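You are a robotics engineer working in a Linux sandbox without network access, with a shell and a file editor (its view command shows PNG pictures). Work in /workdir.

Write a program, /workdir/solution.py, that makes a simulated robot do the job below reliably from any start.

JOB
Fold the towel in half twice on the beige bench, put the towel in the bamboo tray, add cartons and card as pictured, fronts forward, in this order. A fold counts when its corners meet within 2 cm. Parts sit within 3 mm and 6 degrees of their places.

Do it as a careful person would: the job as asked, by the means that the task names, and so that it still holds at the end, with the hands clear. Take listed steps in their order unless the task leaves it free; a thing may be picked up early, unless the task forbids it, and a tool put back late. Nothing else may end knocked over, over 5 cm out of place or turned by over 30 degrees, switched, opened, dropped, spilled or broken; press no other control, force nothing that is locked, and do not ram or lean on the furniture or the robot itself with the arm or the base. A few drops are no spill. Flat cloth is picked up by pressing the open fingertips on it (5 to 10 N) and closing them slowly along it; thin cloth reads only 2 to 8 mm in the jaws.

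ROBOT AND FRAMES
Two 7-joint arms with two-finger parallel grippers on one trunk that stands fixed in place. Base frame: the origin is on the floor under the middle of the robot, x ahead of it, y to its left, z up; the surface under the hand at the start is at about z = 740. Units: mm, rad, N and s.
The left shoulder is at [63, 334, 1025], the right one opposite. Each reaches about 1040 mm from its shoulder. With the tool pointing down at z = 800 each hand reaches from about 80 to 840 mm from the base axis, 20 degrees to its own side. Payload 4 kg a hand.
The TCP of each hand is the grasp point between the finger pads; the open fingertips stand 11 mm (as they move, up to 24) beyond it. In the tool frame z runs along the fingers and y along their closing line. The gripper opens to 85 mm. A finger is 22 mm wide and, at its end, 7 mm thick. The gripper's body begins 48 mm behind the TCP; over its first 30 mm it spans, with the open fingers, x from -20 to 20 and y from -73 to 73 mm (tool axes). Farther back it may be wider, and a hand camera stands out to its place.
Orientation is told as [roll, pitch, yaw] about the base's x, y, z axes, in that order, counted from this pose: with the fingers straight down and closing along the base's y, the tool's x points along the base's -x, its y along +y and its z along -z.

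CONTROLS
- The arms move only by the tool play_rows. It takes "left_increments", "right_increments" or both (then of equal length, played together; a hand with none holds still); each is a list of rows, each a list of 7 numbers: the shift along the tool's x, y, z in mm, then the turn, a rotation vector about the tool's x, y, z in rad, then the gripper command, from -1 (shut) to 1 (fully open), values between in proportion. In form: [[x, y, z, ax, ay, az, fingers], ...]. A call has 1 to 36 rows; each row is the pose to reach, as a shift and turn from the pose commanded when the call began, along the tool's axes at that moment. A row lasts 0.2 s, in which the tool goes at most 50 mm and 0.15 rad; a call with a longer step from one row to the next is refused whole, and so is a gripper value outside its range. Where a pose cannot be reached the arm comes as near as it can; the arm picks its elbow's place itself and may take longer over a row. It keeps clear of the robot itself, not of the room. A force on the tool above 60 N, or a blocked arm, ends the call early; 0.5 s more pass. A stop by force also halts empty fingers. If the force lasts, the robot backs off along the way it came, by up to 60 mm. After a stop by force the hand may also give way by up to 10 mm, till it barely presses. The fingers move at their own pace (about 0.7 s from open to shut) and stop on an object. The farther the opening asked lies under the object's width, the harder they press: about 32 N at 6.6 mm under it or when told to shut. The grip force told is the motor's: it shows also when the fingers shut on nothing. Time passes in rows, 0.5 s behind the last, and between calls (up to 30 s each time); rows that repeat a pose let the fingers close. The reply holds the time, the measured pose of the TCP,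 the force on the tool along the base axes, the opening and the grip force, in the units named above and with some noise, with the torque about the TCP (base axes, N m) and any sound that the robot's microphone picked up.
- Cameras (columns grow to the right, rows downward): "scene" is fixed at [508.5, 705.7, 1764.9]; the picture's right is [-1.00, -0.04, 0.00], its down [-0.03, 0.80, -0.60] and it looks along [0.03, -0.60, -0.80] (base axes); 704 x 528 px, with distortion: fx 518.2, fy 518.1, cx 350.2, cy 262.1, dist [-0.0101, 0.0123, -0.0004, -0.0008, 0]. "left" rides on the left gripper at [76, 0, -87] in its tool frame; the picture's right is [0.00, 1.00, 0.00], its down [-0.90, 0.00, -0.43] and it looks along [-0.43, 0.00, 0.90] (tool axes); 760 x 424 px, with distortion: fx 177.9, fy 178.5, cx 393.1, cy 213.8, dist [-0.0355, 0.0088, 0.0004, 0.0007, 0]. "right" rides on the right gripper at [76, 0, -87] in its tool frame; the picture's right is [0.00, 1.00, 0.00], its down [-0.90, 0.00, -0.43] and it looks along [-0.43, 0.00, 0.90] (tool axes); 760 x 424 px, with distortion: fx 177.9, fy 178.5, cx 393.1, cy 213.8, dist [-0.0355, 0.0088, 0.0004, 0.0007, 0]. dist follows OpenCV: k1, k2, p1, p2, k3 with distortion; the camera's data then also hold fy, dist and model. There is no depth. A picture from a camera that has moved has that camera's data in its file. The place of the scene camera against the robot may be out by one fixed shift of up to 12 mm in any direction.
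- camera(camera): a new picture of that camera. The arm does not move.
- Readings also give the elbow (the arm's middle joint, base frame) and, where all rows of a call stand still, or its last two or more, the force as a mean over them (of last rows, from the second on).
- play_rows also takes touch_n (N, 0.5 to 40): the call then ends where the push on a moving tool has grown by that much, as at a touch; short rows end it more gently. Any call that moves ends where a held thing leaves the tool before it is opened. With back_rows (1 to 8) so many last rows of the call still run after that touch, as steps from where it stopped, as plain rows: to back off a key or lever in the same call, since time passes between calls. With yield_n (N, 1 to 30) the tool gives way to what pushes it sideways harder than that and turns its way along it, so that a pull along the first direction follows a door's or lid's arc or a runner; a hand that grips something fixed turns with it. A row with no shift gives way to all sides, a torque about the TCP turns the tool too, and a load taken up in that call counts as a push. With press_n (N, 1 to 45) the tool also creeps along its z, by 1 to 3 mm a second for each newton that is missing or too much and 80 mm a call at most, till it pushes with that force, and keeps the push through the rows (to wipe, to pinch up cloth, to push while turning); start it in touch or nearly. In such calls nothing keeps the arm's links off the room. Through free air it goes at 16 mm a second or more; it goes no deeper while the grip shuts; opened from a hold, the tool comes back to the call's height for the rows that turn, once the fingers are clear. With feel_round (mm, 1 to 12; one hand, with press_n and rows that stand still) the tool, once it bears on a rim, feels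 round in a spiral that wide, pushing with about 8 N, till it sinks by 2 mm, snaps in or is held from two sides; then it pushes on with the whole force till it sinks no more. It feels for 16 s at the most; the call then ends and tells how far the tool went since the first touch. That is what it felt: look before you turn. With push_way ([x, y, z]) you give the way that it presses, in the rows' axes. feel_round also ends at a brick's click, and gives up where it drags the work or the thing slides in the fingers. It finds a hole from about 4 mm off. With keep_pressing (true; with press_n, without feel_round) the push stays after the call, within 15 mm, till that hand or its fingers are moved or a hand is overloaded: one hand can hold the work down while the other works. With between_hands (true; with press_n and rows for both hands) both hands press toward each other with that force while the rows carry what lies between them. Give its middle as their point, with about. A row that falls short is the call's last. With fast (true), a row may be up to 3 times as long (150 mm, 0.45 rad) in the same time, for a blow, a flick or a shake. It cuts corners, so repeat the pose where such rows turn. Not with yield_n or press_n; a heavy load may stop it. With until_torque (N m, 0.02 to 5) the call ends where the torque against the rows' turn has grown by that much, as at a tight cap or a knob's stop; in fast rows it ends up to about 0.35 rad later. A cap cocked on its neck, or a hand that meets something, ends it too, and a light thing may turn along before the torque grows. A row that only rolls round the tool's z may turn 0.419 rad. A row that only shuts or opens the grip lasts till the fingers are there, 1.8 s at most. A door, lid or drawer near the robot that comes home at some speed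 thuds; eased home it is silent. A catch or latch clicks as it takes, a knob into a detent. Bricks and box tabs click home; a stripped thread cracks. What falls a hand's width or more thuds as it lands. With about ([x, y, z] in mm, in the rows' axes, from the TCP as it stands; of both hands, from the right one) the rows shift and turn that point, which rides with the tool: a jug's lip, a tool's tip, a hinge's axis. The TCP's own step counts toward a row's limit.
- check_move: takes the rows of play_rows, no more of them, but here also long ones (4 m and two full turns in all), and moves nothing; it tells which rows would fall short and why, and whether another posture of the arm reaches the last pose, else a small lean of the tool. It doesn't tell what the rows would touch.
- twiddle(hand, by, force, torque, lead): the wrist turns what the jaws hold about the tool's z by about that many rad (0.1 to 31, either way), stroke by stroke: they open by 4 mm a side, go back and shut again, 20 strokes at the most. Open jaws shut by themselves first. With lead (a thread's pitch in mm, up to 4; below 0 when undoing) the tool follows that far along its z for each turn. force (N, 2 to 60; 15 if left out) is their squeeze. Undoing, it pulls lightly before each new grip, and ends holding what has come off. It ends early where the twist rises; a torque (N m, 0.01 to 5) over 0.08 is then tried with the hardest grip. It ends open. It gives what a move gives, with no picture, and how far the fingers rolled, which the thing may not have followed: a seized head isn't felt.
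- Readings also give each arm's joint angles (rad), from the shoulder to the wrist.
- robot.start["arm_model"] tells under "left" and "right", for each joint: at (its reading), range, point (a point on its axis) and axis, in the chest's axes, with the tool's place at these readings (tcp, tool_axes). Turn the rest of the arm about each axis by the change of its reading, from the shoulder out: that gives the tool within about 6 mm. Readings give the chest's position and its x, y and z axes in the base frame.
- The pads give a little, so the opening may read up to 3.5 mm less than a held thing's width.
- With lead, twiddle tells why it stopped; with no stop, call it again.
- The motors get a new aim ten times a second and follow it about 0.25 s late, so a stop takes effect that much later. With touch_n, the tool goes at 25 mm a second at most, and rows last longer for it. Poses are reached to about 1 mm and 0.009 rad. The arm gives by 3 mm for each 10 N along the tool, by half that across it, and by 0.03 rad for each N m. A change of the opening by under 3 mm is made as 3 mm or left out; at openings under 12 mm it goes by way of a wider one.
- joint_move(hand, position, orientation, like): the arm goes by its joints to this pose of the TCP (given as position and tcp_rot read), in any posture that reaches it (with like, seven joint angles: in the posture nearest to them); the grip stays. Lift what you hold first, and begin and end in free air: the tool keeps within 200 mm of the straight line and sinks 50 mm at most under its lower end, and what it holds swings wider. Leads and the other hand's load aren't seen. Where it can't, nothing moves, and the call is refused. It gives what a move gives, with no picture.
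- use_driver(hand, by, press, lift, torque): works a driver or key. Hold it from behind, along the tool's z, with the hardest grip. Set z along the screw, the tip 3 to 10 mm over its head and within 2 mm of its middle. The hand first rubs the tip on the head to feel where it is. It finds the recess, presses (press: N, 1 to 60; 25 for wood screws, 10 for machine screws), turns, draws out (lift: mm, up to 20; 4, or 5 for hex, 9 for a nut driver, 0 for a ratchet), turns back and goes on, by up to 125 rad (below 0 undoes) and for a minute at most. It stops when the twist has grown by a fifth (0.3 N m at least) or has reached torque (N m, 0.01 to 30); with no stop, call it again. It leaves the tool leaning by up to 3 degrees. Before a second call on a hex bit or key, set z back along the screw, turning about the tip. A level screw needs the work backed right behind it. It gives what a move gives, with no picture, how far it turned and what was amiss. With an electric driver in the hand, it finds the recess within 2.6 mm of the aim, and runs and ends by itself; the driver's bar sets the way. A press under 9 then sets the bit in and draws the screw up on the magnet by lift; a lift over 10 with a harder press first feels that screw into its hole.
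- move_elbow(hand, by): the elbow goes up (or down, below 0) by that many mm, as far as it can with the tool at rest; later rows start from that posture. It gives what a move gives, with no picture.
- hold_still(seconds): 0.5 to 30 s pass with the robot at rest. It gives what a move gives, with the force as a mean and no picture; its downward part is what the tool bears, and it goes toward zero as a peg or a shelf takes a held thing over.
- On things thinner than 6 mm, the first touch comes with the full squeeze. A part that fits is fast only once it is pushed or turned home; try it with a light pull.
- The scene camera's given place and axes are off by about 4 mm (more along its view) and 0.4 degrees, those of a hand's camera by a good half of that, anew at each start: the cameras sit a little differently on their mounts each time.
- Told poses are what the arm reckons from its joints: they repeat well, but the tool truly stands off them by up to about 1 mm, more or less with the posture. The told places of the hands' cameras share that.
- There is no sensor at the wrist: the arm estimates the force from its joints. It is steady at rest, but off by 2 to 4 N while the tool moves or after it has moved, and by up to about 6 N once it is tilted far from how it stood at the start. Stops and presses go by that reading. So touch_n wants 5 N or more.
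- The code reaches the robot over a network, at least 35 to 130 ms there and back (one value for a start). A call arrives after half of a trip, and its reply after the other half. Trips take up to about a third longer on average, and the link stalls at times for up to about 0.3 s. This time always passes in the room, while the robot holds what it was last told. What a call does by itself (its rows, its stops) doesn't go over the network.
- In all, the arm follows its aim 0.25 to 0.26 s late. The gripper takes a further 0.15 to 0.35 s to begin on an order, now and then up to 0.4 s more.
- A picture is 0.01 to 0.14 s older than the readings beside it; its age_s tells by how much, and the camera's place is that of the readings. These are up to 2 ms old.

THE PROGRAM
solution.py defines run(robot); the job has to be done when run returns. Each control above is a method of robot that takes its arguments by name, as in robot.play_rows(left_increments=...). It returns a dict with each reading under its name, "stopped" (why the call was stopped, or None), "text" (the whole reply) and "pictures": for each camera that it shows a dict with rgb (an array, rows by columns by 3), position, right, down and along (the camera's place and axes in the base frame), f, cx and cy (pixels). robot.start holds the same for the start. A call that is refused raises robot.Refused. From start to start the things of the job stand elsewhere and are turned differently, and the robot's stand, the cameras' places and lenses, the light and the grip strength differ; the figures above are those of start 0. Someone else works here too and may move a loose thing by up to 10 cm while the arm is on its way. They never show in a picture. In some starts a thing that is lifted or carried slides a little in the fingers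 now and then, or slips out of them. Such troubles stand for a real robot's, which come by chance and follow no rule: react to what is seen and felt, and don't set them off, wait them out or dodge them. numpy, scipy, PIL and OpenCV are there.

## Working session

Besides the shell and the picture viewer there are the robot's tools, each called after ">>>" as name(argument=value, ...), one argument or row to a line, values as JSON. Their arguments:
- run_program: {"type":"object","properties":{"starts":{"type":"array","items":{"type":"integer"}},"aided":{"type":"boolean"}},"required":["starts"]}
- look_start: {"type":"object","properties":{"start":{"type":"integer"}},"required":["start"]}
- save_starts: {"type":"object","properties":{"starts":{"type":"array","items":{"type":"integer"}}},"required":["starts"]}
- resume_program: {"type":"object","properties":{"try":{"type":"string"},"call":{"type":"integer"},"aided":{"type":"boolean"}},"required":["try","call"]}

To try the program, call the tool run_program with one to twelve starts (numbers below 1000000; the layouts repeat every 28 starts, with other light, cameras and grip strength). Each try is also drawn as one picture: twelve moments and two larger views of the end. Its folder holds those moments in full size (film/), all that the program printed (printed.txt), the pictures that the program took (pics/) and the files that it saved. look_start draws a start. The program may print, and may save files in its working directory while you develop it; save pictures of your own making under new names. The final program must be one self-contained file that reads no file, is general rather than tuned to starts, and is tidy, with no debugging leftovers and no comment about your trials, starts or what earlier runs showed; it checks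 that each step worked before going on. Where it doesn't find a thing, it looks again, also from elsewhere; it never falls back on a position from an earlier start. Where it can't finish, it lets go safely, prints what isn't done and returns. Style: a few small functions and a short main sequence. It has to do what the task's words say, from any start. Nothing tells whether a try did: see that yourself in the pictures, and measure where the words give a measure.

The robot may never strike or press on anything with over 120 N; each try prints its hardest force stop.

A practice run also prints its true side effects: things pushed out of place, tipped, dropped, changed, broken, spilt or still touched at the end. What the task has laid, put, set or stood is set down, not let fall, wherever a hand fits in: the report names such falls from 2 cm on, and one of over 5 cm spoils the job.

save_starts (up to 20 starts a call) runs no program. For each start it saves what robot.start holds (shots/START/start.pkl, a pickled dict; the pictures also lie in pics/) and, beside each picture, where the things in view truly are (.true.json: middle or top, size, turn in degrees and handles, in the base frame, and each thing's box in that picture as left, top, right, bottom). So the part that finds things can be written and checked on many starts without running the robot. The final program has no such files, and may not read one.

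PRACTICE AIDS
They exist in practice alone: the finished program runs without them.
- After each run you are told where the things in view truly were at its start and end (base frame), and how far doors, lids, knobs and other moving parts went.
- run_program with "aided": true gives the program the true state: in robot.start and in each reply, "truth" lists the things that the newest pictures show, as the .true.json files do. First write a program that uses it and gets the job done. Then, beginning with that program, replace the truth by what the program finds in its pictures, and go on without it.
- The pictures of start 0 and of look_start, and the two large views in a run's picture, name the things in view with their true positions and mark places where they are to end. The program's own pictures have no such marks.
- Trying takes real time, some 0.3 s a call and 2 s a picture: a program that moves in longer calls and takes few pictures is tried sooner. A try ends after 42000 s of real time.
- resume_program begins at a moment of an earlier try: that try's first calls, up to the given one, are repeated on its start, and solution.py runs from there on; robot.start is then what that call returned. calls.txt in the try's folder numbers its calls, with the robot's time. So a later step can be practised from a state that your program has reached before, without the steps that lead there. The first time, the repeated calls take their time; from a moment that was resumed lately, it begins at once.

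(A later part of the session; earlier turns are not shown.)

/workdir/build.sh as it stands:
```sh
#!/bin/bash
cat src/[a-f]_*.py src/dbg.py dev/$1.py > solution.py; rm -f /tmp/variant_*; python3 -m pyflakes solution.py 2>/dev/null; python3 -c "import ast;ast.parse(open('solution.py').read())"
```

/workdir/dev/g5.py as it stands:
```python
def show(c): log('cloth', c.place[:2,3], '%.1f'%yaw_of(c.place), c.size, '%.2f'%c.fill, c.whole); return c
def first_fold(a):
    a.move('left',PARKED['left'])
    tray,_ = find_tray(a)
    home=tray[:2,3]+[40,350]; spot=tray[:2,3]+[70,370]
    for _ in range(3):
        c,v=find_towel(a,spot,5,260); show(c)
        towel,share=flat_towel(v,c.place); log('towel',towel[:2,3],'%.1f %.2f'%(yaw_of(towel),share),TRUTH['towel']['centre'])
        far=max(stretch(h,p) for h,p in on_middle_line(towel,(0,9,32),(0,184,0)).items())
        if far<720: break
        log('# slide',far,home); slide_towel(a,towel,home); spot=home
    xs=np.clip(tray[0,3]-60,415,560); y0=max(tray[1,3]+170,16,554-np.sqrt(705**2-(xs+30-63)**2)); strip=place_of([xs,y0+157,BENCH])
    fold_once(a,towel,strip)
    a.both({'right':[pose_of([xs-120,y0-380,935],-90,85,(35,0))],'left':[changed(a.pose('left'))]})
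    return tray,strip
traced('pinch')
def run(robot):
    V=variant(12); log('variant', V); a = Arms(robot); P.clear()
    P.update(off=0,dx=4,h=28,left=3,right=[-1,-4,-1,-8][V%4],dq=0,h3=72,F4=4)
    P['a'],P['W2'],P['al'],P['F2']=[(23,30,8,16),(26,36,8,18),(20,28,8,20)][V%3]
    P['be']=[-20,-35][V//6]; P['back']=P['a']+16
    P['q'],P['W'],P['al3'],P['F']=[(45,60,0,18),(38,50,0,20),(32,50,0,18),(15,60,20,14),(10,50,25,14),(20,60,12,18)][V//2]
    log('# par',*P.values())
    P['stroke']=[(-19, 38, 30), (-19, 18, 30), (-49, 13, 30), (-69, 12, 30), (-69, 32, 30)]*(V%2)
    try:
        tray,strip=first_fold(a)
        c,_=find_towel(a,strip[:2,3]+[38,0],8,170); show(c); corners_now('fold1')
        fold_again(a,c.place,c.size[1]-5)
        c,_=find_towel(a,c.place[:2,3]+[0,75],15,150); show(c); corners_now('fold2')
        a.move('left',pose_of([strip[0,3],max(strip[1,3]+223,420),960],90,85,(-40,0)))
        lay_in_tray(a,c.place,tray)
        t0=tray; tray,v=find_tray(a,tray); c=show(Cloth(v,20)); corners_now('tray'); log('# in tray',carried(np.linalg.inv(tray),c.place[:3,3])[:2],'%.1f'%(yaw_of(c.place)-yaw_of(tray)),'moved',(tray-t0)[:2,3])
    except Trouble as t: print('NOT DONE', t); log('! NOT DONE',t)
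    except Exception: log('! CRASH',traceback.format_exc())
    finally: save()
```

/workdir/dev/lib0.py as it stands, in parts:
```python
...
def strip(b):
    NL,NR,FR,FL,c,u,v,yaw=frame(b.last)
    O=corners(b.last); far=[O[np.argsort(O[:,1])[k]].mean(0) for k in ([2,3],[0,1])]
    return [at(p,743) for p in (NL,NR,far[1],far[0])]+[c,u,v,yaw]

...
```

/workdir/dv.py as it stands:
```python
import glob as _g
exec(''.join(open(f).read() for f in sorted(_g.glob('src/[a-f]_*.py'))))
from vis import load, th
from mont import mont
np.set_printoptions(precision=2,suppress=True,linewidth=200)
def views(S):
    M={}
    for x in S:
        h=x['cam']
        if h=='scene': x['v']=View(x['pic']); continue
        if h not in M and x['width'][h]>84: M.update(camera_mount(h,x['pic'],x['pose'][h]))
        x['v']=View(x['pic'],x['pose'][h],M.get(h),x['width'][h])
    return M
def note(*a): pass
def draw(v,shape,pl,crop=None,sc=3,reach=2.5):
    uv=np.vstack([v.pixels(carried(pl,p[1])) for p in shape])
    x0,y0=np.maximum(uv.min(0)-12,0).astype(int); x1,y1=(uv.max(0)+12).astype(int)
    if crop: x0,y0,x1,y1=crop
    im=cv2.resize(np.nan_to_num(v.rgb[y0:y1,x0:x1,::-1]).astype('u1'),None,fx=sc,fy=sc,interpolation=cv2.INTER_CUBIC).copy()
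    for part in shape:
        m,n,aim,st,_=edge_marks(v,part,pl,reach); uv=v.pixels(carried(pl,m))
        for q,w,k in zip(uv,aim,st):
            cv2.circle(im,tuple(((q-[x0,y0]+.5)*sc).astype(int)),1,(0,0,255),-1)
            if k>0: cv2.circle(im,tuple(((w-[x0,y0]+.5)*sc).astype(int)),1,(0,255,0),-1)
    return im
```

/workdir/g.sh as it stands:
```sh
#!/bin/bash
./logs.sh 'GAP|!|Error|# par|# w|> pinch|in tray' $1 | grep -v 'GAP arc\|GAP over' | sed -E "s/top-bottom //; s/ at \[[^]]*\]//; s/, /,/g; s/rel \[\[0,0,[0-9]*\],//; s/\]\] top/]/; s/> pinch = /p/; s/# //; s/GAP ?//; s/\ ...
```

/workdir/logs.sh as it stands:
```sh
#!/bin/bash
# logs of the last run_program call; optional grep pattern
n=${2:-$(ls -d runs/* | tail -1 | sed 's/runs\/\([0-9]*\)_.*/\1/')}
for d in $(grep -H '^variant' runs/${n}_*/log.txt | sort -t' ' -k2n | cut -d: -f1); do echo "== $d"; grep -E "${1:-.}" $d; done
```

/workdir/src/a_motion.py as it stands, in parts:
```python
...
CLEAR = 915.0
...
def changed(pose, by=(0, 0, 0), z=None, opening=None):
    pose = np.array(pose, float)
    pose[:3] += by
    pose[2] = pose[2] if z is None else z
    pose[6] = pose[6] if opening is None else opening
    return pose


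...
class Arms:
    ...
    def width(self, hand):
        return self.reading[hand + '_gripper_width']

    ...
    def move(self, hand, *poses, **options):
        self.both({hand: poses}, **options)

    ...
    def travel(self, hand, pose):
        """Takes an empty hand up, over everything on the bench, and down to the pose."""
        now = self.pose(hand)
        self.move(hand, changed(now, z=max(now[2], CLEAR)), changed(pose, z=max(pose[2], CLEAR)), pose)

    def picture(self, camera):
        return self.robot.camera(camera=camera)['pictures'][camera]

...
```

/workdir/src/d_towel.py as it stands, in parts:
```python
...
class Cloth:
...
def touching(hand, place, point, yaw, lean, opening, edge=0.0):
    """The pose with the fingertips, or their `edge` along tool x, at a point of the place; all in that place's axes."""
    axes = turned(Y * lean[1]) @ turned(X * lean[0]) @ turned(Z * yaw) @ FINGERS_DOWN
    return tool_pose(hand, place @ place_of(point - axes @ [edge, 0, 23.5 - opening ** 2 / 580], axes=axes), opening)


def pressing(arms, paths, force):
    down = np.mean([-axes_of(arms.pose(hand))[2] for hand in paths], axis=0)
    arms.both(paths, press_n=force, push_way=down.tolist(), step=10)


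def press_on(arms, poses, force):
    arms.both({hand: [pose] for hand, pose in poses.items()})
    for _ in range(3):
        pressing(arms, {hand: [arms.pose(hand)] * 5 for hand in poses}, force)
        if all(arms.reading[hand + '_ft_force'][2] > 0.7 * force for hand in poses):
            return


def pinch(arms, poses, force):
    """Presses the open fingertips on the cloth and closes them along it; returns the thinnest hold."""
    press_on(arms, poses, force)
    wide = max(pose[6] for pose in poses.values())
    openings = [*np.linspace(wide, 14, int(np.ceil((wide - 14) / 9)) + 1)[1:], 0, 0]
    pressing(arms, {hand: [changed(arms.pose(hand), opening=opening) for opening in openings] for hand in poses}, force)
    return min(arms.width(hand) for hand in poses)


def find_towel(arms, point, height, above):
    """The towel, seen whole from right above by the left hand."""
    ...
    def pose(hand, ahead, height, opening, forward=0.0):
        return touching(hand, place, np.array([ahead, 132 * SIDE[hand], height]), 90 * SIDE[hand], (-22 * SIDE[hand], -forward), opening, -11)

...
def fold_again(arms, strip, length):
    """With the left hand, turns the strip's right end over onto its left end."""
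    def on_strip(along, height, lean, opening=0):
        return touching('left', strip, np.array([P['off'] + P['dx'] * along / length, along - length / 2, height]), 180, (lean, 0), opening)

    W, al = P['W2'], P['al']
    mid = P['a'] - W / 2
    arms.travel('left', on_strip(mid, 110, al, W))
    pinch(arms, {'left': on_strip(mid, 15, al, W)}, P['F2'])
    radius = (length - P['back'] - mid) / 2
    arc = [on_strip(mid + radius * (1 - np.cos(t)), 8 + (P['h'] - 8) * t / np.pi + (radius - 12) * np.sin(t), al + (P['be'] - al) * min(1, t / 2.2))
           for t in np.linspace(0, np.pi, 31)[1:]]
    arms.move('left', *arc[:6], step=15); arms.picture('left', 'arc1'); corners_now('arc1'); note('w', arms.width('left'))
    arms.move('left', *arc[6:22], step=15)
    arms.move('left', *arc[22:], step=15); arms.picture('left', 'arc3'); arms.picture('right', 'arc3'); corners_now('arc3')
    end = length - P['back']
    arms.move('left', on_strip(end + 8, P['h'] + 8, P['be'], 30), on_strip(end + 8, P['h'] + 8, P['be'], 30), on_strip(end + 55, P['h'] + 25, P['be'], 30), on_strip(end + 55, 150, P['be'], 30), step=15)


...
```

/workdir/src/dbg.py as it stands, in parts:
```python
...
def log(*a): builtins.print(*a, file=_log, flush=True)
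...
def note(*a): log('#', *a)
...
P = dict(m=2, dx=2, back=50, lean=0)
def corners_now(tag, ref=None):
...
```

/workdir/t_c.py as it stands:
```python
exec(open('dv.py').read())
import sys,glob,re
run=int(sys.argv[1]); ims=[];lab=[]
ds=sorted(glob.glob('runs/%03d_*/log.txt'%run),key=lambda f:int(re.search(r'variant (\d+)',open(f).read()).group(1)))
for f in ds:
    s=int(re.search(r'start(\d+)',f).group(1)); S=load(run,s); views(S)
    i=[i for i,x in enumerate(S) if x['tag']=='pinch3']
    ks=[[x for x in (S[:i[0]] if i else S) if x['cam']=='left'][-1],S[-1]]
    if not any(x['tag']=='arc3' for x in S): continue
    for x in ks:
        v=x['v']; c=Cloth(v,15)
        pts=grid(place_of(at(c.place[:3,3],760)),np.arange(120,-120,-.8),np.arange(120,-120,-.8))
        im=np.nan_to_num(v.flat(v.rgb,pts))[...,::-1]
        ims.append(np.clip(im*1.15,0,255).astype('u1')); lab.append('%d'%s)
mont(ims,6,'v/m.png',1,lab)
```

```bash
cd /workdir && python3 - <<'EOF'
s=open('src/d_towel.py').read()
a=s.index("    arms.move('left', *arc[:6], step=15)"); b=s.index("    arms.move('left', *arc[22:]")
s=s[:a]+'''    if P['H']:
        up = [on_strip(mid + (z - 8) * min(1, 0.5 + z / 300), z, 0) for z in np.linspace(8, P['H'], 20)[1:]]
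        arms.move('left', *up, step=15); arms.picture('right', 'arc1'); corners_now('top'); note('w', arms.width('left'))
        arms.move('left', *[pose for pose in up[::-1] if pose[2] > arc[14][2] + 10], *arc[14:22], step=15)
    else:
        arms.move('left', *arc[:6], step=15); arms.picture('left', 'arc1'); corners_now('arc1'); note('w', arms.width('left'))
        arms.move('left', *arc[6:22], step=15)
'''+s[b:]
s=s.replace('''    return min(arms.width(hand) for hand in poses)
''','''    for _ in range(3):
        if max(arms.width(hand) for hand in poses) > 26:
            pressing(arms, {hand: [arms.pose(hand)] * 5 for hand in poses}, force / 2)
    return min(arms.width(hand) for hand in poses)
''')
open('src/d_towel.py','w').write(s)
g=open('dev/g5.py').read()
a=g.index("    P.update(off=0"); b=g.index("    try:\n        tray,strip")
g=g[:a]+'''    P.update(off=0,dx=3,h=28,left=3,right=-1,dq=0,h3=72,F4=4,al=8,be=-25,al3=0)
    P['a'],P['W2'],P['F2']=[(29,40,18),(33,44,20),(30,36,18)][V%3]
    P['back']=P['a']+12
    P['H'],P['drag']=[(230,0),(255,0),(280,0),(0,3)][V//3]
    P['q'],P['W'],P['F']=[(38,50,20),(38,44,20)][V%2]
    log('# par',*list(P.values())[11:])
    P['stroke']=[]
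'''+g[b:]
g=g.replace("        fold_again(a,c.place","""        if P['drag']:
            p=touching('left',c.place,np.array([45,110,14.]),180,(0,0),0); F=[2,4,8][V%3]
            a.travel('left',changed(p,by=Z*40)); press_on(a,{'left':p},F); pressing(a,{'left':[changed(a.pose('left'),by=Y*d) for d in (3,6,9,12)]},F); a.move('left',changed(a.pose('left'),z=CLEAR))
            c,_=find_towel(a,strip[:2,3]+[38,0],8,170); show(c); corners_now('fold1')
        fold_again(a,c.place""")
open('dev/g5.py','w').write(g)
EOF
./build.sh g5
```

```text
(no output)
```

>>> run_program(
  starts=[11,12,13,16,17,18,19,20,21,23,24,25],
  aided=true,
)

```text
start 11: the program ran to its end; ended at 114 s after 49 calls; force stops 0; side effects: none; picture: runs/024_start11/film.png
truly, at the start (base frame, mm): towel middle [515.0, 68.0, 743.0], its own corners [[356.0, 223.0, 745.0], [359.0, -91.0, 743.0], [677.0, -86.0, 743.0], [672.0, 227.0, 743.0]], 100% lying open; beige bench top [715.0, -80.0, 740.0], turned -90.0 degrees; bamboo tray top [473.0, -302.0, 745.0], turned -90.0 degrees; price card middle [369.0, -469.0, 776.0], turned 176.0 degrees; small cream carton middle [708.0, -384.0, 785.0], turned 146.0 degrees; large wash carton middle [446.0, -531.0, 807.0], turned -180.0 degrees; price card rest middle [369.0, -469.0, 751.0], turned 176.0 degrees; bamboo tray middle [494.0, -302.0, 755.0], turned -90.0 degrees
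truly, at the end (base frame, mm): towel middle [477.0, -295.0, 759.0], its own corners [[553.0, -205.0, 748.0], [549.0, -243.0, 767.0], [558.0, -225.0, 758.0], [559.0, -239.0, 753.0]], 25% lying open; beige bench top [715.0, -80.0, 740.0], turned -90.0 degrees; bamboo tray top [473.0, -302.0, 745.0], turned -90.0 degrees; price card middle [369.0, -469.0, 776.0], turned 176.0 degrees; small cream carton middle [708.0, -384.0, 785.0], turned 146.0 degrees; large wash carton middle [446.0, -531.0, 807.0], turned -180.0 degrees; bamboo tray middle [493.0, -302.0, 755.0], turned -90.0 degrees; price card rest middle [369.0, -469.0, 751.0], turned 176.0 degrees; leaflet middle [898.0, -298.0, 873.0], turned -92.0 degrees

start 12: the program ran to its end; ended at 119 s after 53 calls; force stops 0; side effects: none; picture: runs/024_start12/film.png
truly, at the start (base frame, mm): towel middle [494.0, 146.0, 743.0], its own corners [[363.0, 326.0, 745.0], [312.0, 16.0, 743.0], [626.0, -33.0, 743.0], [675.0, 276.0, 743.0]], 100% lying open; beige bench top [665.0, -30.0, 740.0], turned -90.0 degrees; bamboo tray top [423.0, -252.0, 745.0], turned -90.0 degrees; price card middle [341.0, -418.0, 776.0], turned -166.0 degrees; small cream carton middle [630.0, -483.0, 785.0], turned 64.0 degrees; large wash carton middle [448.0, -439.0, 807.0], turned 95.0 degrees; header card middle [665.0, -689.0, 841.0], turned 0.0 degrees; lane divider middle [665.0, -730.0, 798.0], turned 0.0 degrees; card rest middle [665.0, -710.0, 755.0], turned 0.0 degrees; price card rest middle [341.0, -418.0, 751.0], turned -166.0 degrees; bamboo tray middle [444.0, -252.0, 755.0], turned -90.0 degrees; new bud box middle [580.0, -835.0, 778.0], turned -86.0 degrees; new bud box middle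 [668.0, -835.0, 778.0], turned 93.0 degrees; new bud box middle [756.0, -835.0, 778.0], turned -96.0 degrees
truly, at the end (base frame, mm): towel middle [421.0, -224.0, 759.0], its own corners [[497.0, -151.0, 785.0], [493.0, -187.0, 766.0], [494.0, -165.0, 763.0], [501.0, -160.0, 789.0]], 25% lying open; beige bench top [665.0, -30.0, 740.0], turned -90.0 degrees; bamboo tray top [423.0, -252.0, 745.0], turned -90.0 degrees; price card middle [341.0, -418.0, 776.0], turned -166.0 degrees; small cream carton middle [630.0, -483.0, 785.0], turned 64.0 degrees; large wash carton middle [448.0, -439.0, 807.0], turned 95.0 degrees; bamboo tray middle [443.0, -252.0, 755.0], turned -90.0 degrees; price card rest middle [341.0, -418.0, 751.0], turned -166.0 degrees; leaflet middle [803.0, -136.0, 873.0], turned -89.0 degrees

start 13: the program ran to its end; ended at 106 s after 47 calls; force stops 0; side effects: none; picture: runs/024_start13/film.png
truly, at the start (base frame, mm): towel middle [494.0, 181.0, 743.0], its own corners [[353.0, 353.0, 745.0], [321.0, 41.0, 743.0], [638.0, 10.0, 743.0], [668.0, 322.0, 743.0]], 100% lying open; beige bench top [665.0, 70.0, 740.0], turned -90.0 degrees; bamboo tray top [423.0, -152.0, 745.0], turned -90.0 degrees; price card middle [344.0, -312.0, 776.0], turned -177.0 degrees; small cream carton middle [633.0, -309.0, 785.0], turned -91.0 degrees; large wash carton middle [457.0, -330.0, 807.0], turned 172.0 degrees; price card rest middle [344.0, -312.0, 751.0], turned -177.0 degrees; bamboo tray middle [444.0, -152.0, 755.0], turned -90.0 degrees; header card middle [665.0, -589.0, 841.0], turned 0.0 degrees; leaflet middle [884.0, -123.0, 873.0], turned -95.0 degrees
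truly, at the end (base frame, mm): towel middle [422.0, -123.0, 759.0], its own corners [[495.0, -51.0, 784.0], [500.0, -88.0, 766.0], [502.0, -68.0, 759.0], [501.0, -59.0, 789.0]], 24% lying open; beige bench top [665.0, 70.0, 740.0], turned -90.0 degrees; bamboo tray top [423.0, -152.0, 745.0], turned -90.0 degrees; price card middle [344.0, -312.0, 776.0], turned -177.0 degrees; small cream carton middle [633.0, -309.0, 785.0], turned -91.0 degrees; large wash carton middle [457.0, -330.0, 807.0], turned 172.0 degrees; bamboo tray middle [444.0, -152.0, 755.0], turned -90.0 degrees; price card rest middle [344.0, -312.0, 751.0], turned -177.0 degrees

start 16: the program ran to its end; ended at 114 s after 51 calls; force stops 0; side effects: none; picture: runs/024_start16/film.png
truly, at the start (base frame, mm): towel middle [487.0, 307.0, 743.0], its own corners [[293.0, 415.0, 745.0], [377.0, 113.0, 743.0], [683.0, 200.0, 743.0], [597.0, 501.0, 743.0]], 100% lying open; beige bench top [665.0, 120.0, 740.0], turned -90.0 degrees; bamboo tray top [423.0, -102.0, 745.0], turned -90.0 degrees; price card middle [314.0, -299.0, 776.0], turned 179.0 degrees; small cream carton middle [660.0, -177.0, 785.0], turned -142.0 degrees; large wash carton middle [526.0, -267.0, 807.0], turned 1.0 degrees; bamboo tray middle [444.0, -102.0, 755.0], turned -90.0 degrees; price card rest middle [314.0, -299.0, 751.0], turned 179.0 degrees; header card middle [665.0, -539.0, 841.0], turned 0.0 degrees
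truly, at the end (base frame, mm): towel middle [416.0, -96.0, 758.0], its own corners [[473.0, -8.0, 748.0], [490.0, -29.0, 766.0], [483.0, -4.0, 758.0], [479.0, -9.0, 753.0]], 27% lying open; beige bench top [665.0, 120.0, 740.0], turned -90.0 degrees; bamboo tray top [423.0, -102.0, 745.0], turned -90.0 degrees; price card middle [314.0, -299.0, 776.0], turned 179.0 degrees; small cream carton middle [660.0, -177.0, 785.0], turned -142.0 degrees; large wash carton middle [526.0, -267.0, 807.0], turned 1.0 degrees; bamboo tray middle [443.0, -102.0, 755.0], turned -90.0 degrees; price card rest middle [314.0, -299.0, 751.0], turned 179.0 degrees

start 17: the program ran to its end; ended at 111 s after 48 calls; force stops 0; side effects: none; picture: runs/024_start17/film.png
truly, at the start (base frame, mm): towel middle [606.0, 210.0, 743.0], its own corners [[485.0, 396.0, 745.0], [419.0, 89.0, 743.0], [730.0, 25.0, 743.0], [794.0, 331.0, 743.0]], 100% lying open; beige bench top [765.0, 70.0, 740.0], turned -90.0 degrees; bamboo tray top [523.0, -152.0, 745.0], turned -90.0 degrees; price card middle [428.0, -338.0, 776.0], turned 175.0 degrees; small cream carton middle [555.0, -330.0, 785.0], turned 86.0 degrees; large wash carton middle [639.0, -322.0, 807.0], turned 101.0 degrees; price card rest middle [428.0, -338.0, 751.0], turned 175.0 degrees; bamboo tray middle [544.0, -152.0, 755.0], turned -90.0 degrees
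truly, at the end (base frame, mm): towel middle [525.0, -153.0, 758.0], its own corners [[591.0, -82.0, 748.0], [609.0, -83.0, 768.0], [598.0, -65.0, 758.0], [597.0, -82.0, 753.0]], 28% lying open; beige bench top [765.0, 70.0, 740.0], turned -90.0 degrees; bamboo tray top [523.0, -152.0, 745.0], turned -90.0 degrees; price card middle [428.0, -338.0, 776.0], turned 175.0 degrees; small cream carton middle [555.0, -330.0, 785.0], turned 86.0 degrees; large wash carton middle [639.0, -322.0, 807.0], turned 101.0 degrees; bamboo tray middle [544.0, -152.0, 755.0], turned -90.0 degrees; price card rest middle [428.0, -338.0, 751.0], turned 175.0 degrees; leaflet middle [926.0, -24.0, 873.0], turned -75.0 degrees

start 18: the program ran to its end; ended at 112 s after 56 calls; force stops 0; side effects: none; picture: runs/024_start18/film.png
truly, at the start (base frame, mm): towel middle [516.0, 166.0, 743.0], its own corners [[350.0, 314.0, 745.0], [367.0, 0.0, 743.0], [684.0, 20.0, 743.0], [666.0, 332.0, 743.0]], 100% lying open; beige bench top [715.0, 70.0, 740.0], turned -90.0 degrees; bamboo tray top [473.0, -152.0, 745.0], turned -90.0 degrees; price card middle [388.0, -304.0, 776.0], turned -175.0 degrees; small cream carton middle [583.0, -331.0, 785.0], turned 16.0 degrees; large wash carton middle [489.0, -342.0, 807.0], turned 11.0 degrees; bamboo tray middle [494.0, -152.0, 755.0], turned -90.0 degrees; price card rest middle [388.0, -304.0, 751.0], turned -175.0 degrees; header card middle [715.0, -589.0, 841.0], turned 0.0 degrees; leaflet middle [869.0, -140.0, 873.0], turned -104.0 degrees; card rest middle [715.0, -610.0, 755.0], turned 0.0 degrees
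truly, at the end (base frame, mm): towel middle [472.0, -157.0, 758.0], its own corners [[538.0, -86.0, 748.0], [557.0, -88.0, 766.0], [550.0, -70.0, 757.0], [546.0, -86.0, 753.0]], 27% lying open; beige bench top [715.0, 70.0, 740.0], turned -90.0 degrees; bamboo tray top [473.0, -152.0, 745.0], turned -90.0 degrees; price card middle [388.0, -304.0, 776.0], turned -175.0 degrees; small cream carton middle [583.0, -331.0, 785.0], turned 16.0 degrees; large wash carton middle [489.0, -342.0, 807.0], turned 11.0 degrees; bamboo tray middle [493.0, -152.0, 755.0], turned -90.0 degrees; price card rest middle [388.0, -304.0, 751.0], turned -175.0 degrees; leaflet middle [869.0, -140.0, 873.0], turned -104.0 degrees

start 19: the program ran to its end; ended at 129 s after 62 calls; force stops 0; side effects: none; picture: runs/024_start19/film.png
truly, at the start (base frame, mm): towel middle [540.0, 141.0, 743.0], its own corners [[372.0, 287.0, 745.0], [393.0, -26.0, 743.0], [710.0, -3.0, 743.0], [688.0, 309.0, 743.0]], 100% lying open; beige bench top [715.0, -30.0, 740.0], turned -90.0 degrees; bamboo tray top [473.0, -252.0, 745.0], turned -90.0 degrees; price card middle [424.0, -411.0, 776.0], turned 173.0 degrees; small cream carton middle [551.0, -434.0, 785.0], turned -160.0 degrees; large wash carton middle [384.0, -480.0, 807.0], turned 98.0 degrees; price card rest middle [424.0, -411.0, 751.0], turned 173.0 degrees; bamboo tray middle [494.0, -252.0, 755.0], turned -90.0 degrees; header card middle [715.0, -689.0, 841.0], turned 0.0 degrees
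truly, at the end (base frame, mm): towel middle [478.0, -248.0, 757.0], its own corners [[551.0, -184.0, 748.0], [552.0, -172.0, 767.0], [556.0, -159.0, 753.0], [558.0, -184.0, 753.0]], 27% lying open; beige bench top [715.0, -30.0, 740.0], turned -90.0 degrees; bamboo tray top [473.0, -252.0, 745.0], turned -90.0 degrees; price card middle [424.0, -411.0, 776.0], turned 173.0 degrees; small cream carton middle [551.0, -434.0, 785.0], turned -160.0 degrees; large wash carton middle [384.0, -480.0, 807.0], turned 98.0 degrees; bamboo tray middle [494.0, -252.0, 755.0], turned -90.0 degrees; price card rest middle [424.0, -411.0, 751.0], turned 173.0 degrees; leaflet middle [892.0, -164.0, 873.0], turned -90.0 degrees

start 20: the program ran to its end; ended at 122 s after 51 calls; force stops 0; side effects: none; picture: runs/024_start20/film.png
truly, at the start (base frame, mm): towel middle [562.0, 146.0, 743.0], its own corners [[411.0, 309.0, 745.0], [398.0, -5.0, 743.0], [716.0, -15.0, 743.0], [726.0, 297.0, 743.0]], 100% lying open; beige bench top [765.0, 20.0, 740.0], turned -90.0 degrees; bamboo tray top [523.0, -202.0, 745.0], turned -90.0 degrees; price card middle [511.0, -384.0, 776.0], turned 176.0 degrees; small cream carton middle [737.0, -341.0, 785.0], turned -87.0 degrees; large wash carton middle [633.0, -369.0, 807.0], turned 56.0 degrees; price card rest middle [511.0, -384.0, 751.0], turned 176.0 degrees; bamboo tray middle [544.0, -202.0, 755.0], turned -90.0 degrees
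truly, at the end (base frame, mm): towel middle [519.0, -189.0, 758.0], its own corners [[586.0, -105.0, 748.0], [584.0, -125.0, 767.0], [590.0, -104.0, 759.0], [591.0, -107.0, 753.0]], 26% lying open; beige bench top [765.0, 20.0, 740.0], turned -90.0 degrees; bamboo tray top [523.0, -202.0, 745.0], turned -90.0 degrees; price card middle [511.0, -384.0, 776.0], turned 176.0 degrees; small cream carton middle [737.0, -341.0, 785.0], turned -87.0 degrees; large wash carton middle [633.0, -369.0, 807.0], turned 56.0 degrees; bamboo tray middle [544.0, -202.0, 755.0], turned -90.0 degrees; price card rest middle [511.0, -384.0, 751.0], turned 176.0 degrees

start 21: the program ran to its end; ended at 124 s after 55 calls; force stops 0; side effects: none; picture: runs/024_start21/film.png
truly, at the start (base frame, mm): towel middle [448.0, 75.0, 743.0], its own corners [[290.0, 231.0, 745.0], [291.0, -83.0, 743.0], [609.0, -80.0, 743.0], [606.0, 233.0, 743.0]], 100% lying open; beige bench top [665.0, -30.0, 740.0], turned -90.0 degrees; bamboo tray top [423.0, -252.0, 745.0], turned -90.0 degrees; price card middle [313.0, -409.0, 776.0], turned -176.0 degrees; small cream carton middle [763.0, -422.0, 785.0], turned 20.0 degrees; large wash carton middle [449.0, -456.0, 807.0], turned 78.0 degrees; header card middle [665.0, -689.0, 841.0], turned 0.0 degrees; card rest middle [665.0, -710.0, 755.0], turned 0.0 degrees; price card rest middle [313.0, -409.0, 751.0], turned -176.0 degrees; bamboo tray middle [444.0, -252.0, 755.0], turned -90.0 degrees; new bud box middle [580.0, -835.0, 778.0], turned -86.0 degrees; new bud box middle [668.0, -835.0, 778.0], turned 93.0 degrees; new bud box middle [756.0, -835.0, 778.0], turned -96.0 degrees
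truly, at the end (base frame, mm): towel middle [426.0, -244.0, 758.0], its own corners [[509.0, -184.0, 748.0], [504.0, -186.0, 767.0], [509.0, -166.0, 757.0], [516.0, -190.0, 752.0]], 26% lying open; beige bench top [665.0, -30.0, 740.0], turned -90.0 degrees; bamboo tray top [423.0, -252.0, 745.0], turned -90.0 degrees; price card middle [313.0, -409.0, 776.0], turned -176.0 degrees; small cream carton middle [763.0, -422.0, 785.0], turned 20.0 degrees; large wash carton middle [449.0, -456.0, 807.0], turned 78.0 degrees; bamboo tray middle [444.0, -252.0, 755.0], turned -90.0 degrees; price card rest middle [313.0, -409.0, 751.0], turned -176.0 degrees

start 23: the program ran to its end; ended at 111 s after 50 calls; force stops 0; side effects: none; picture: runs/024_start23/film.png
truly, at the start (base frame, mm): towel middle [612.0, 263.0, 743.0], its own corners [[449.0, 414.0, 745.0], [460.0, 101.0, 743.0], [777.0, 113.0, 743.0], [765.0, 426.0, 743.0]], 100% lying open; beige bench top [765.0, 120.0, 740.0], turned -90.0 degrees; bamboo tray top [523.0, -102.0, 745.0], turned -90.0 degrees; price card middle [431.0, -292.0, 776.0], turned 169.0 degrees; small cream carton middle [548.0, -267.0, 785.0], turned -158.0 degrees; large wash carton middle [704.0, -269.0, 807.0], turned 51.0 degrees; price card rest middle [431.0, -292.0, 751.0], turned 169.0 degrees; bamboo tray middle [544.0, -102.0, 755.0], turned -90.0 degrees; header card middle [765.0, -539.0, 841.0], turned 0.0 degrees
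truly, at the end (base frame, mm): towel middle [516.0, -86.0, 761.0], its own corners [[569.0, -2.0, 783.0], [591.0, -33.0, 766.0], [587.0, -8.0, 760.0], [579.0, -15.0, 755.0]], 23% lying open; beige bench top [765.0, 120.0, 740.0], turned -90.0 degrees; bamboo tray top [523.0, -102.0, 745.0], turned -90.0 degrees; price card middle [431.0, -292.0, 776.0], turned 169.0 degrees; small cream carton middle [548.0, -267.0, 785.0], turned -158.0 degrees; large wash carton middle [704.0, -269.0, 807.0], turned 51.0 degrees; bamboo tray middle [544.0, -102.0, 755.0], turned -90.0 degrees; price card rest middle [431.0, -292.0, 751.0], turned 169.0 degrees; leaflet middle [942.0, -97.0, 873.0], turned -87.0 degrees

start 24: the program ran to its end; ended at 112 s after 50 calls; force stops 0; side effects: none; picture: runs/024_start24/film.png
truly, at the start (base frame, mm): towel middle [568.0, 138.0, 743.0], its own corners [[395.0, 277.0, 745.0], [427.0, -35.0, 743.0], [743.0, 0.0, 743.0], [709.0, 311.0, 743.0]], 100% lying open; beige bench top [765.0, 20.0, 740.0], turned -90.0 degrees; bamboo tray top [523.0, -202.0, 745.0], turned -90.0 degrees; price card middle [418.0, -363.0, 776.0], turned 161.0 degrees; small cream carton middle [650.0, -415.0, 785.0], turned 19.0 degrees; large wash carton middle [538.0, -364.0, 807.0], turned 37.0 degrees; new bud box middle [680.0, -785.0, 778.0], turned -86.0 degrees; bamboo tray middle [544.0, -202.0, 755.0], turned -90.0 degrees
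truly, at the end (base frame, mm): towel middle [521.0, -197.0, 757.0], its own corners [[587.0, -115.0, 748.0], [592.0, -134.0, 767.0], [592.0, -112.0, 759.0], [595.0, -115.0, 753.0]], 26% lying open; beige bench top [765.0, 20.0, 740.0], turned -90.0 degrees; bamboo tray top [523.0, -202.0, 745.0], turned -90.0 degrees; price card middle [418.0, -363.0, 776.0], turned 161.0 degrees; small cream carton middle [650.0, -415.0, 785.0], turned 19.0 degrees; large wash carton middle [538.0, -364.0, 807.0], turned 37.0 degrees; bamboo tray middle [544.0, -202.0, 755.0], turned -90.0 degrees; price card rest middle [418.0, -363.0, 751.0], turned 161.0 degrees; leaflet middle [918.0, -121.0, 873.0], turned -77.0 degrees

start 25: the program ran to its end; ended at 111 s after 50 calls; force stops 0; side effects: none; picture: runs/024_start25/film.png
truly, at the start (base frame, mm): towel middle [501.0, 245.0, 743.0], its own corners [[319.0, 372.0, 745.0], [373.0, 63.0, 743.0], [685.0, 120.0, 743.0], [630.0, 428.0, 743.0]], 100% lying open; beige bench top [715.0, 120.0, 740.0], turned -90.0 degrees; bamboo tray top [473.0, -102.0, 745.0], turned -90.0 degrees; price card middle [409.0, -290.0, 776.0], turned -179.0 degrees; small cream carton middle [705.0, -201.0, 785.0], turned -178.0 degrees; large wash carton middle [557.0, -271.0, 807.0], turned -87.0 degrees; price card rest middle [409.0, -290.0, 751.0], turned -179.0 degrees; bamboo tray middle [494.0, -102.0, 755.0], turned -90.0 degrees; header card middle [715.0, -539.0, 841.0], turned 0.0 degrees
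truly, at the end (base frame, mm): towel middle [470.0, -108.0, 760.0], its own corners [[528.0, -29.0, 748.0], [557.0, -41.0, 763.0], [540.0, -21.0, 757.0], [538.0, -38.0, 752.0]], 26% lying open; beige bench top [715.0, 120.0, 740.0], turned -90.0 degrees; bamboo tray top [473.0, -102.0, 745.0], turned -90.0 degrees; price card middle [409.0, -290.0, 776.0], turned -179.0 degrees; small cream carton middle [705.0, -201.0, 785.0], turned -178.0 degrees; large wash carton middle [557.0, -271.0, 807.0], turned -87.0 degrees; bamboo tray middle [494.0, -102.0, 755.0], turned -90.0 degrees; price card rest middle [409.0, -290.0, 751.0], turned -179.0 degrees
```

```bash
cd /workdir; ./g.sh; python3 t_c.py 24
```

```text
11 par 29 40 18 41 230 0 38 50 20 p4.80 1 right [6,0,7] left [6,-1,5] top 758 p7.20 top 76 [-3,-75,225],[2,-74,236],[6,0,8] 980 w 4 fold2 21 [-2,-3,21],[-1,18,14],[6,0,8] 778 p11.20 w 10.3 tray 38 [-4,-38,27],[5,-20,18],[6,-34,13] 788 in tray [ 3.2 15.5] -5.8 moved [-0.  -0.2] 
13 par 33 44 20 45 230 0 38 44 20 p3.60 1 right [4,1,7] left [6,0,5] top 767 p7.30 top 105 [-14,-103,220],[-14,-102,229],[6,0,8] 978 w 3.9 fold2 19 [0,-2,21],[4,17,13],[6,0,8] 776 p8.10 w 7.5 tray 37 [5,-37,26],[7,-17,19],[6,-8,49] 789 in tray [-6.2 34.8] -1.2 moved [ 0.2 -0.3] 
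24 par 30 36 18 42 230 0 38 50 20 p4.00 1 right [4,1,6] left [6,1,5] top 765 p8.80 top 97 [-2,-97,217],[1,-95,224],[7,0,8] 975 w 7.7 fold2 19 [3,-15,22],[2,4,14],[7,0,8] 776 p17.90 w 12.5 tray 22 [5,-19,27],[5,3,19],[8,0,13] 782 in tray [-2.   6.8] -0.1 moved [0.4 0. ] 
12 par 29 40 18 41 255 0 38 44 20 p3.50 1 right [3,1,6] left [4,0,5] top 766 p6.50 top 74 [-5,-74,256],[-2,-70,259],[3,0,8] 1012 w 4.3 fold2 19 [-3,-6,21],[-5,13,13],[4,0,9] 775 p10.00 w 8.9 tray 36 [-4,-36,26],[-3,-14,23],[4,-9,49] 792 in tray [-7.2 35. ] -1.5 moved [0.1 0. ] 
17 par 33 44 20 45 255 0 38 50 20 p4.80 1 right [5,1,6] left [6,-1,5] top 763 p8.20 top 103 [-26,-97,240],[9,-63,260],[6,1,8] 1017 w 6.5 fold2 20 [10,4,24],[3,20,13],[5,0,8] 776 p16.30 w 15.6 tray 21 [18,-1,28],[7,17,18],[6,0,13] 777 in tray [1.5 0.3] -0.2 moved [-0.3 -0.3] 
25 par 30 36 18 42 255 0 38 44 20 p5.20 1 right [4,1,7] left [6,1,5] top 763 p7.20 top 104 [-27,-98,240],[-5,-83,259],[6,1,8] 1015 w 5.9 fold2 21 [17,0,21],[7,18,13],[6,0,8] 772 p13.70 w 12.1 tray 31 [29,-12,23],[12,8,17],[10,-9,12] 787 in tray [ 2.4 -0.7] 3.1 moved [-0.  -0.2] 
20 par 29 40 18 41 280 0 38 50 20 p4.80 1 right [7,1,7] left [6,0,5] top 755 p8.40 top 52 [-6,-51,275],[-3,-49,281],[6,0,8] 1036 w 6.4 fold2 21 [-1,-14,22],[1,7,15],[5,-1,8] 780 p14.10 w 13.2 tray 22 [-2,-20,27],[4,1,19],[5,-2,13] 791 in tray [-5.3 12.1] 2.9 moved [-0.9  0.1] 
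23 par 33 44 20 45 280 0 38 44 20 p4.40 1 right [4,0,6] left [6,-1,5] top 767 p6.90 top 71 [-16,-68,276],[-15,-66,285],[7,-1,8] 1037 w 3.9 fold2 23 [7,-11,21],[7,12,13],[6,-2,8] 781 p11.30 w 10.3 tray 38 [22,-31,26],[18,-6,20],[10,-13,15] 790 in tray [-8.6 29.1] 4.9 moved [0.1 0. ] 
16 par 30 36 18 42 280 0 38 50 20 p3.60 1 right [4,0,6] left [3,1,6] top 763 p6.80 top 43 [-5,-42,278],[0,-39,284],[3,0,8] 1034 w 4.3 fold2 21 [1,-15,21],[1,6,14],[3,-1,9] 787 p14.80 w 13 tray 27 [17,-21,26],[10,4,18],[6,-1,13] 787 in tray [-9.   7.6] 4.6 moved [ 0.1 -0.2] 
21 par 29 40 18 41 0 3 38 44 20 p3.60 1 right [3,-1,6] left [7,-1,5] top 766 1 right [3,-1,6] left [7,-1,5] top 766 p7.60 w 4 fold2 20 [5,0,21],[5,19,12],[7,-1,8] 778 p10.30 w 9.2 tray 25 [-5,-2,27],[0,18,17],[7,-6,12] 782 in tray [3.7 5.3] -1.5 moved [-0.  0.] 
19 par 33 44 20 45 0 3 38 50 20 p4.80 1 right [3,0,6] left [5,0,5] top 755 1 right [3,0,6] left [4,0,5] top 755 p10.40 w 10 fold2 25 [-7,9,22],[-1,23,12],[4,-1,9] 770 p16.00 w 15.2 tray 25 [1,12,27],[5,25,13],[7,0,13] 775 in tray [5.1 5. ] 0.2 moved [-0.  -0.1] 
18 par 30 36 18 42 0 3 38 44 20 p4.80 1 right [6,0,7] left [7,-1,5] top 764 1 right [6,1,6] left [7,-1,5] top 764 p6.70 w 6.1 fold2 20 [15,1,22],[8,18,13],[7,-1,8] 773 p15.70 w 13.4 tray 20 [19,-2,26],[12,16,17],[8,0,13] 778 in tray [1.4 0.3] -0.1 moved [-0.1  0.3] 
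```

```bash
cd /workdir && grep -h "GAP1" runs/024_start{21,19,18}/log.txt | cut -c1-100; for r in 017 018; do ./logs.sh 'GAP|# par|> pinch' $r | grep -v 'GAP arc\|GAP over' | sed -E "s/top-bottom //; s/ at \[[^]]*\]//; s/, /,/g; s/rel \[\[0,0,[0-9]*\],//; s/\]\] top/]/; s/> pinch = /p/; s/# //; s/GAP ?//; s/\.0\b//g; s/== runs\/[0-9]*_start([0-9]*).*/@\1/" | tr '\n' ' ' | tr '@' '\n' | cut -c1-260; done; grep -n -A22 "def fold" dev/d_towel_v1.py | cut -c1-200 | head -50
```

```text
GAP1 top-bottom right [3, -1, 6] left [7, -1, 5] at [516, 330, 743] top 766.0
GAP1 top-bottom right [3, -1, 6] left [7, -1, 5] at [516, 330, 743] top 766.0
GAP1 top-bottom right [3, 0, 6] left [5, 0, 5] at [520, 330, 743] top 755.0
GAP1 top-bottom right [3, 0, 6] left [4, 0, 5] at [519, 342, 743] top 755.0
GAP1 top-bottom right [6, 0, 7] left [7, -1, 5] at [516, 332, 743] top 764.0
GAP1 top-bottom right [6, 1, 6] left [7, -1, 5] at [514, 343, 743] top 764.0

15 p4.80 1 right [3,1,7] left [8,-1,5] top 754 p8.80 fold2 15 [-5,-8,22],[-1,6,15],[8,-1,8] 775 p8.80 
21 
16 
23 
9 
1 p4.40 1 right [7,1,7] left [6,0,5] top 756 p7.60 fold2 216 [45,-195,3],[-14,13,14],[5,0,8] 773 p8.00 
17 
5 p3.60 1 right [3,-1,6] left [7,-1,5] top 756 p8.90 fold2 14 [-5,-5,22],[-2,9,15],[7,-2,8] 776 p4.00 
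4 
7 p4.80 1 right [0,-5,6] left [7,-4,5] top 758 p9.90 fold2 18 [-6,-8,22],[-7,7,15],[7,-5,8] 779 p12.80 tray 31 [3,-31,27],[-3,-7,23],[7,-7,15] 789 
12 
0 

12 par 60 10 55 {'m': 2,'dx': 2,'back': 50,'lean': 0,'dg': 9,'q': 55,'W': 70,'F': 10} p3.50 1 right [3,3,7] left [-3,0,6] top 757 p8.90 fold2 36 [0,-15,4],[11,-34,3],[6,-6,13] 769 p12.70 pinch3 37 [3,-14,3],[15,-34,3],[6,-7,12] 778 tray 22 [4,-8,13],[19,-11,8]
23 par 50 10 55 {'m': 2,'dx': 2,'back': 50,'lean': 0,'dg': 9,'q': 55,'W': 85,'F': 10} p4.80 1 right [5,1,6] left [5,-1,5] top 756 p8.10 
16 par 70 10 55 {'m': 2,'dx': 2,'back': 50,'lean': 0,'dg': 9,'q': 40,'W': 85,'F': 10} p3.60 1 right [7,4,7] left [-1,4,6] top 759 p9.40 fold2 45 [-13,16,3],[12,-21,3],[7,-3,17] 772 p16.60 pinch3 46 [-17,19,3],[12,-17,3],[5,-7,18] 785 tray 43 [-17,17,15],[19,-7
17 par 60 15 55 {'m': 2,'dx': 2,'back': 50,'lean': 0,'dg': 9,'q': 55,'W': 70,'F': 18} p4.80 1 right [4,0,6] left [6,-2,5] top 756 p8.80 
4 par 60 10 62 {'m': 2,'dx': 2,'back': 50,'lean': 0,'dg': 9,'q': 28,'W': 85,'F': 8} p4.30 1 right [7,4,7] left [6,2,5] top 760 p7.60 fold2 51 [-17,15,3],[16,-24,3],[12,-4,13] 769 p12.40 pinch3 52 [-19,15,3],[17,-23,3],[12,-5,10] 780 tray 50 [-20,5,33],[29,-5,8
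21 par 44 12 60 {'m': 2,'dx': 2,'back': 50,'lean': 0,'dg': 9,'q': 70,'W': 85,'F': 15} p4.00 1 right [2,-3,6] left [6,-3,5] top 759 p8.40 
0 par 60 10 55 {'m': 2,'dx': 2,'back': 50,'lean': 0,'dg': 9,'q': 55,'W': 70,'F': 10} p4.40 
1 par 50 10 55 {'m': 2,'dx': 2,'back': 50,'lean': 0,'dg': 9,'q': 55,'W': 85,'F': 18} p4.80 1 right [-6,10,7] left [-21,10,5] top 756 p7.60 fold2 48 [-14,17,3],[-6,-30,3],[-12,-4,17] 770 
7 par 70 10 55 {'m': 2,'dx': 2,'back': 50,'lean': 0,'dg': 9,'q': 40,'W': 70,'F': 10} p4.00 1 right [-13,-12,6] left [11,-11,4] top 756 p11.20 
15 par 60 15 55 {'m': 2,'dx': 2,'back': 50,'lean': 0,'dg': 9,'q': 45,'W': 60,'F': 15} p5.20 1 right [-25,-10,6] left [3,-12,6] top 755 p8.40 
5 par 60 10 62 {'m': 2,'dx': 2,'back': 50,'lean': 0,'dg': 9,'q': 28,'W': 85,'F': 8} p5.00 1 right [-11,-10,6] left [10,-8,4] top 758 
9 par 44 12 60 {'m': 2,'dx': 2,'back': 50,'lean': 0,'dg': 9,'q': 70,'W': 85,'F': 10} p4.80 1 right [-13,-6,6] left [6,-7,5] top 759 p8.80 
87:def fold_once(arms, towel, strip):
88-    """Lifts the towel by its middle line with both hands and lays it down doubled, the crease toward the robot."""
89-    arms.both({hand: [on_middle_line(hand, towel, 0, 150, 85)] for hand in SIDE})
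90-    seen = {hand: flat_towel(arms.view(hand), towel) for hand in SIDE}
91-    note('seen', *[(p[:2, 3], round(yaw_of(p), 1), round(k, 2)) for p, k in seen.values()])
92-    if any(share < 0.5 or np.linalg.norm(place[:3, 3] - towel[:3, 3]) > 12 for place, share in seen.values()):
93-        raise Trouble('the towel is no longer where it was')
94-    if pinch(arms, {hand: on_middle_line(hand, seen[hand][0], P['m'], 9, 32) for hand in SIDE}, 7) < 2:
95-        raise Trouble('the towel was not pinched up')
96-    arms.both({hand: [on_middle_line(hand, seen[hand][0], 0, 185, 0), on_middle_line(hand, strip, 280, 174, 0, 28)]
97-               for hand in SIDE}, step=35)
98-    ramp = [(230, 151, 28), (180, 141, 28), (145, 127, 22), (110, 105, 17), (-20, 15, 10)]
99-    arms.both({hand: [on_middle_line(hand, strip, ahead, height, 0, forward) for ahead, height, forward in ramp]
100-               for hand in SIDE}, step=17)
101-    stroke = [(-20, 15), (-24, 37), (1, 37), (1, 15), (-29, 10), (-49, 8), (-49, 30)]
102-    arms.both({hand: [on_middle_line(hand, strip, ahead, height, 30) for ahead, height in stroke] for hand in SIDE}, step=14)
103-    arms.both({hand: [changed(arms.pose(hand), z=CLEAR)] for hand in SIDE})
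104-
105-
106:def fold_again(arms, strip, length):
107-    """With the left hand, turns the strip's right end over onto its left end."""
108-    def on_strip(along, height, lean, opening=0):
109-        return touching('left', strip, np.array([P['dx'] * (lean < -51), along - length / 2, height]), 270, (lean, 0), opening)
110-
111-    arms.travel('left', on_strip(10, 110, 42, 45))
112-    if pinch(arms, {'left': on_strip(10, 12, 42, 45)}, 10) < 6.3:
113-        raise Trouble('both layers of the towel were not pinched up')
114-    radius = length / 2 - 22
115-    arc = [on_strip(10 + radius * (1 - np.cos(t)), 8 + radius * np.sin(t), max(42 - 67 * t, -52))
116-           for t in [*np.linspace(0.08, 1.4, 16), *np.linspace(1.52, 2.5, 9)]]
117-    arms.move('left', *arc, on_strip(length - P['back'], 55, -52), step=15)
118-    arms.grip('left', 50)
119-    arms.move('left', on_strip(length - P['back'] + 35, 70, -52, 50), on_strip(length - P['back'] + 60, 155, -52, 50), step=20)
120-
121-
122-def lay_in_tray(arms, stack, tray):
123-    """With the right hand, takes the folded towel near its closed corner and trails it into the tray."""
124-    def at_point(place, point, yaw, opening=0):
125-        lean = P['lean'] * heading(yaw + 180)
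126-        return touching('right', place, np.array(point, float), yaw, (lean[0], lean[1]), opening, FINGER_END)
127-
128-    arms.travel('right', at_point(stack, (-39, -39, 100), -135, 70))
```

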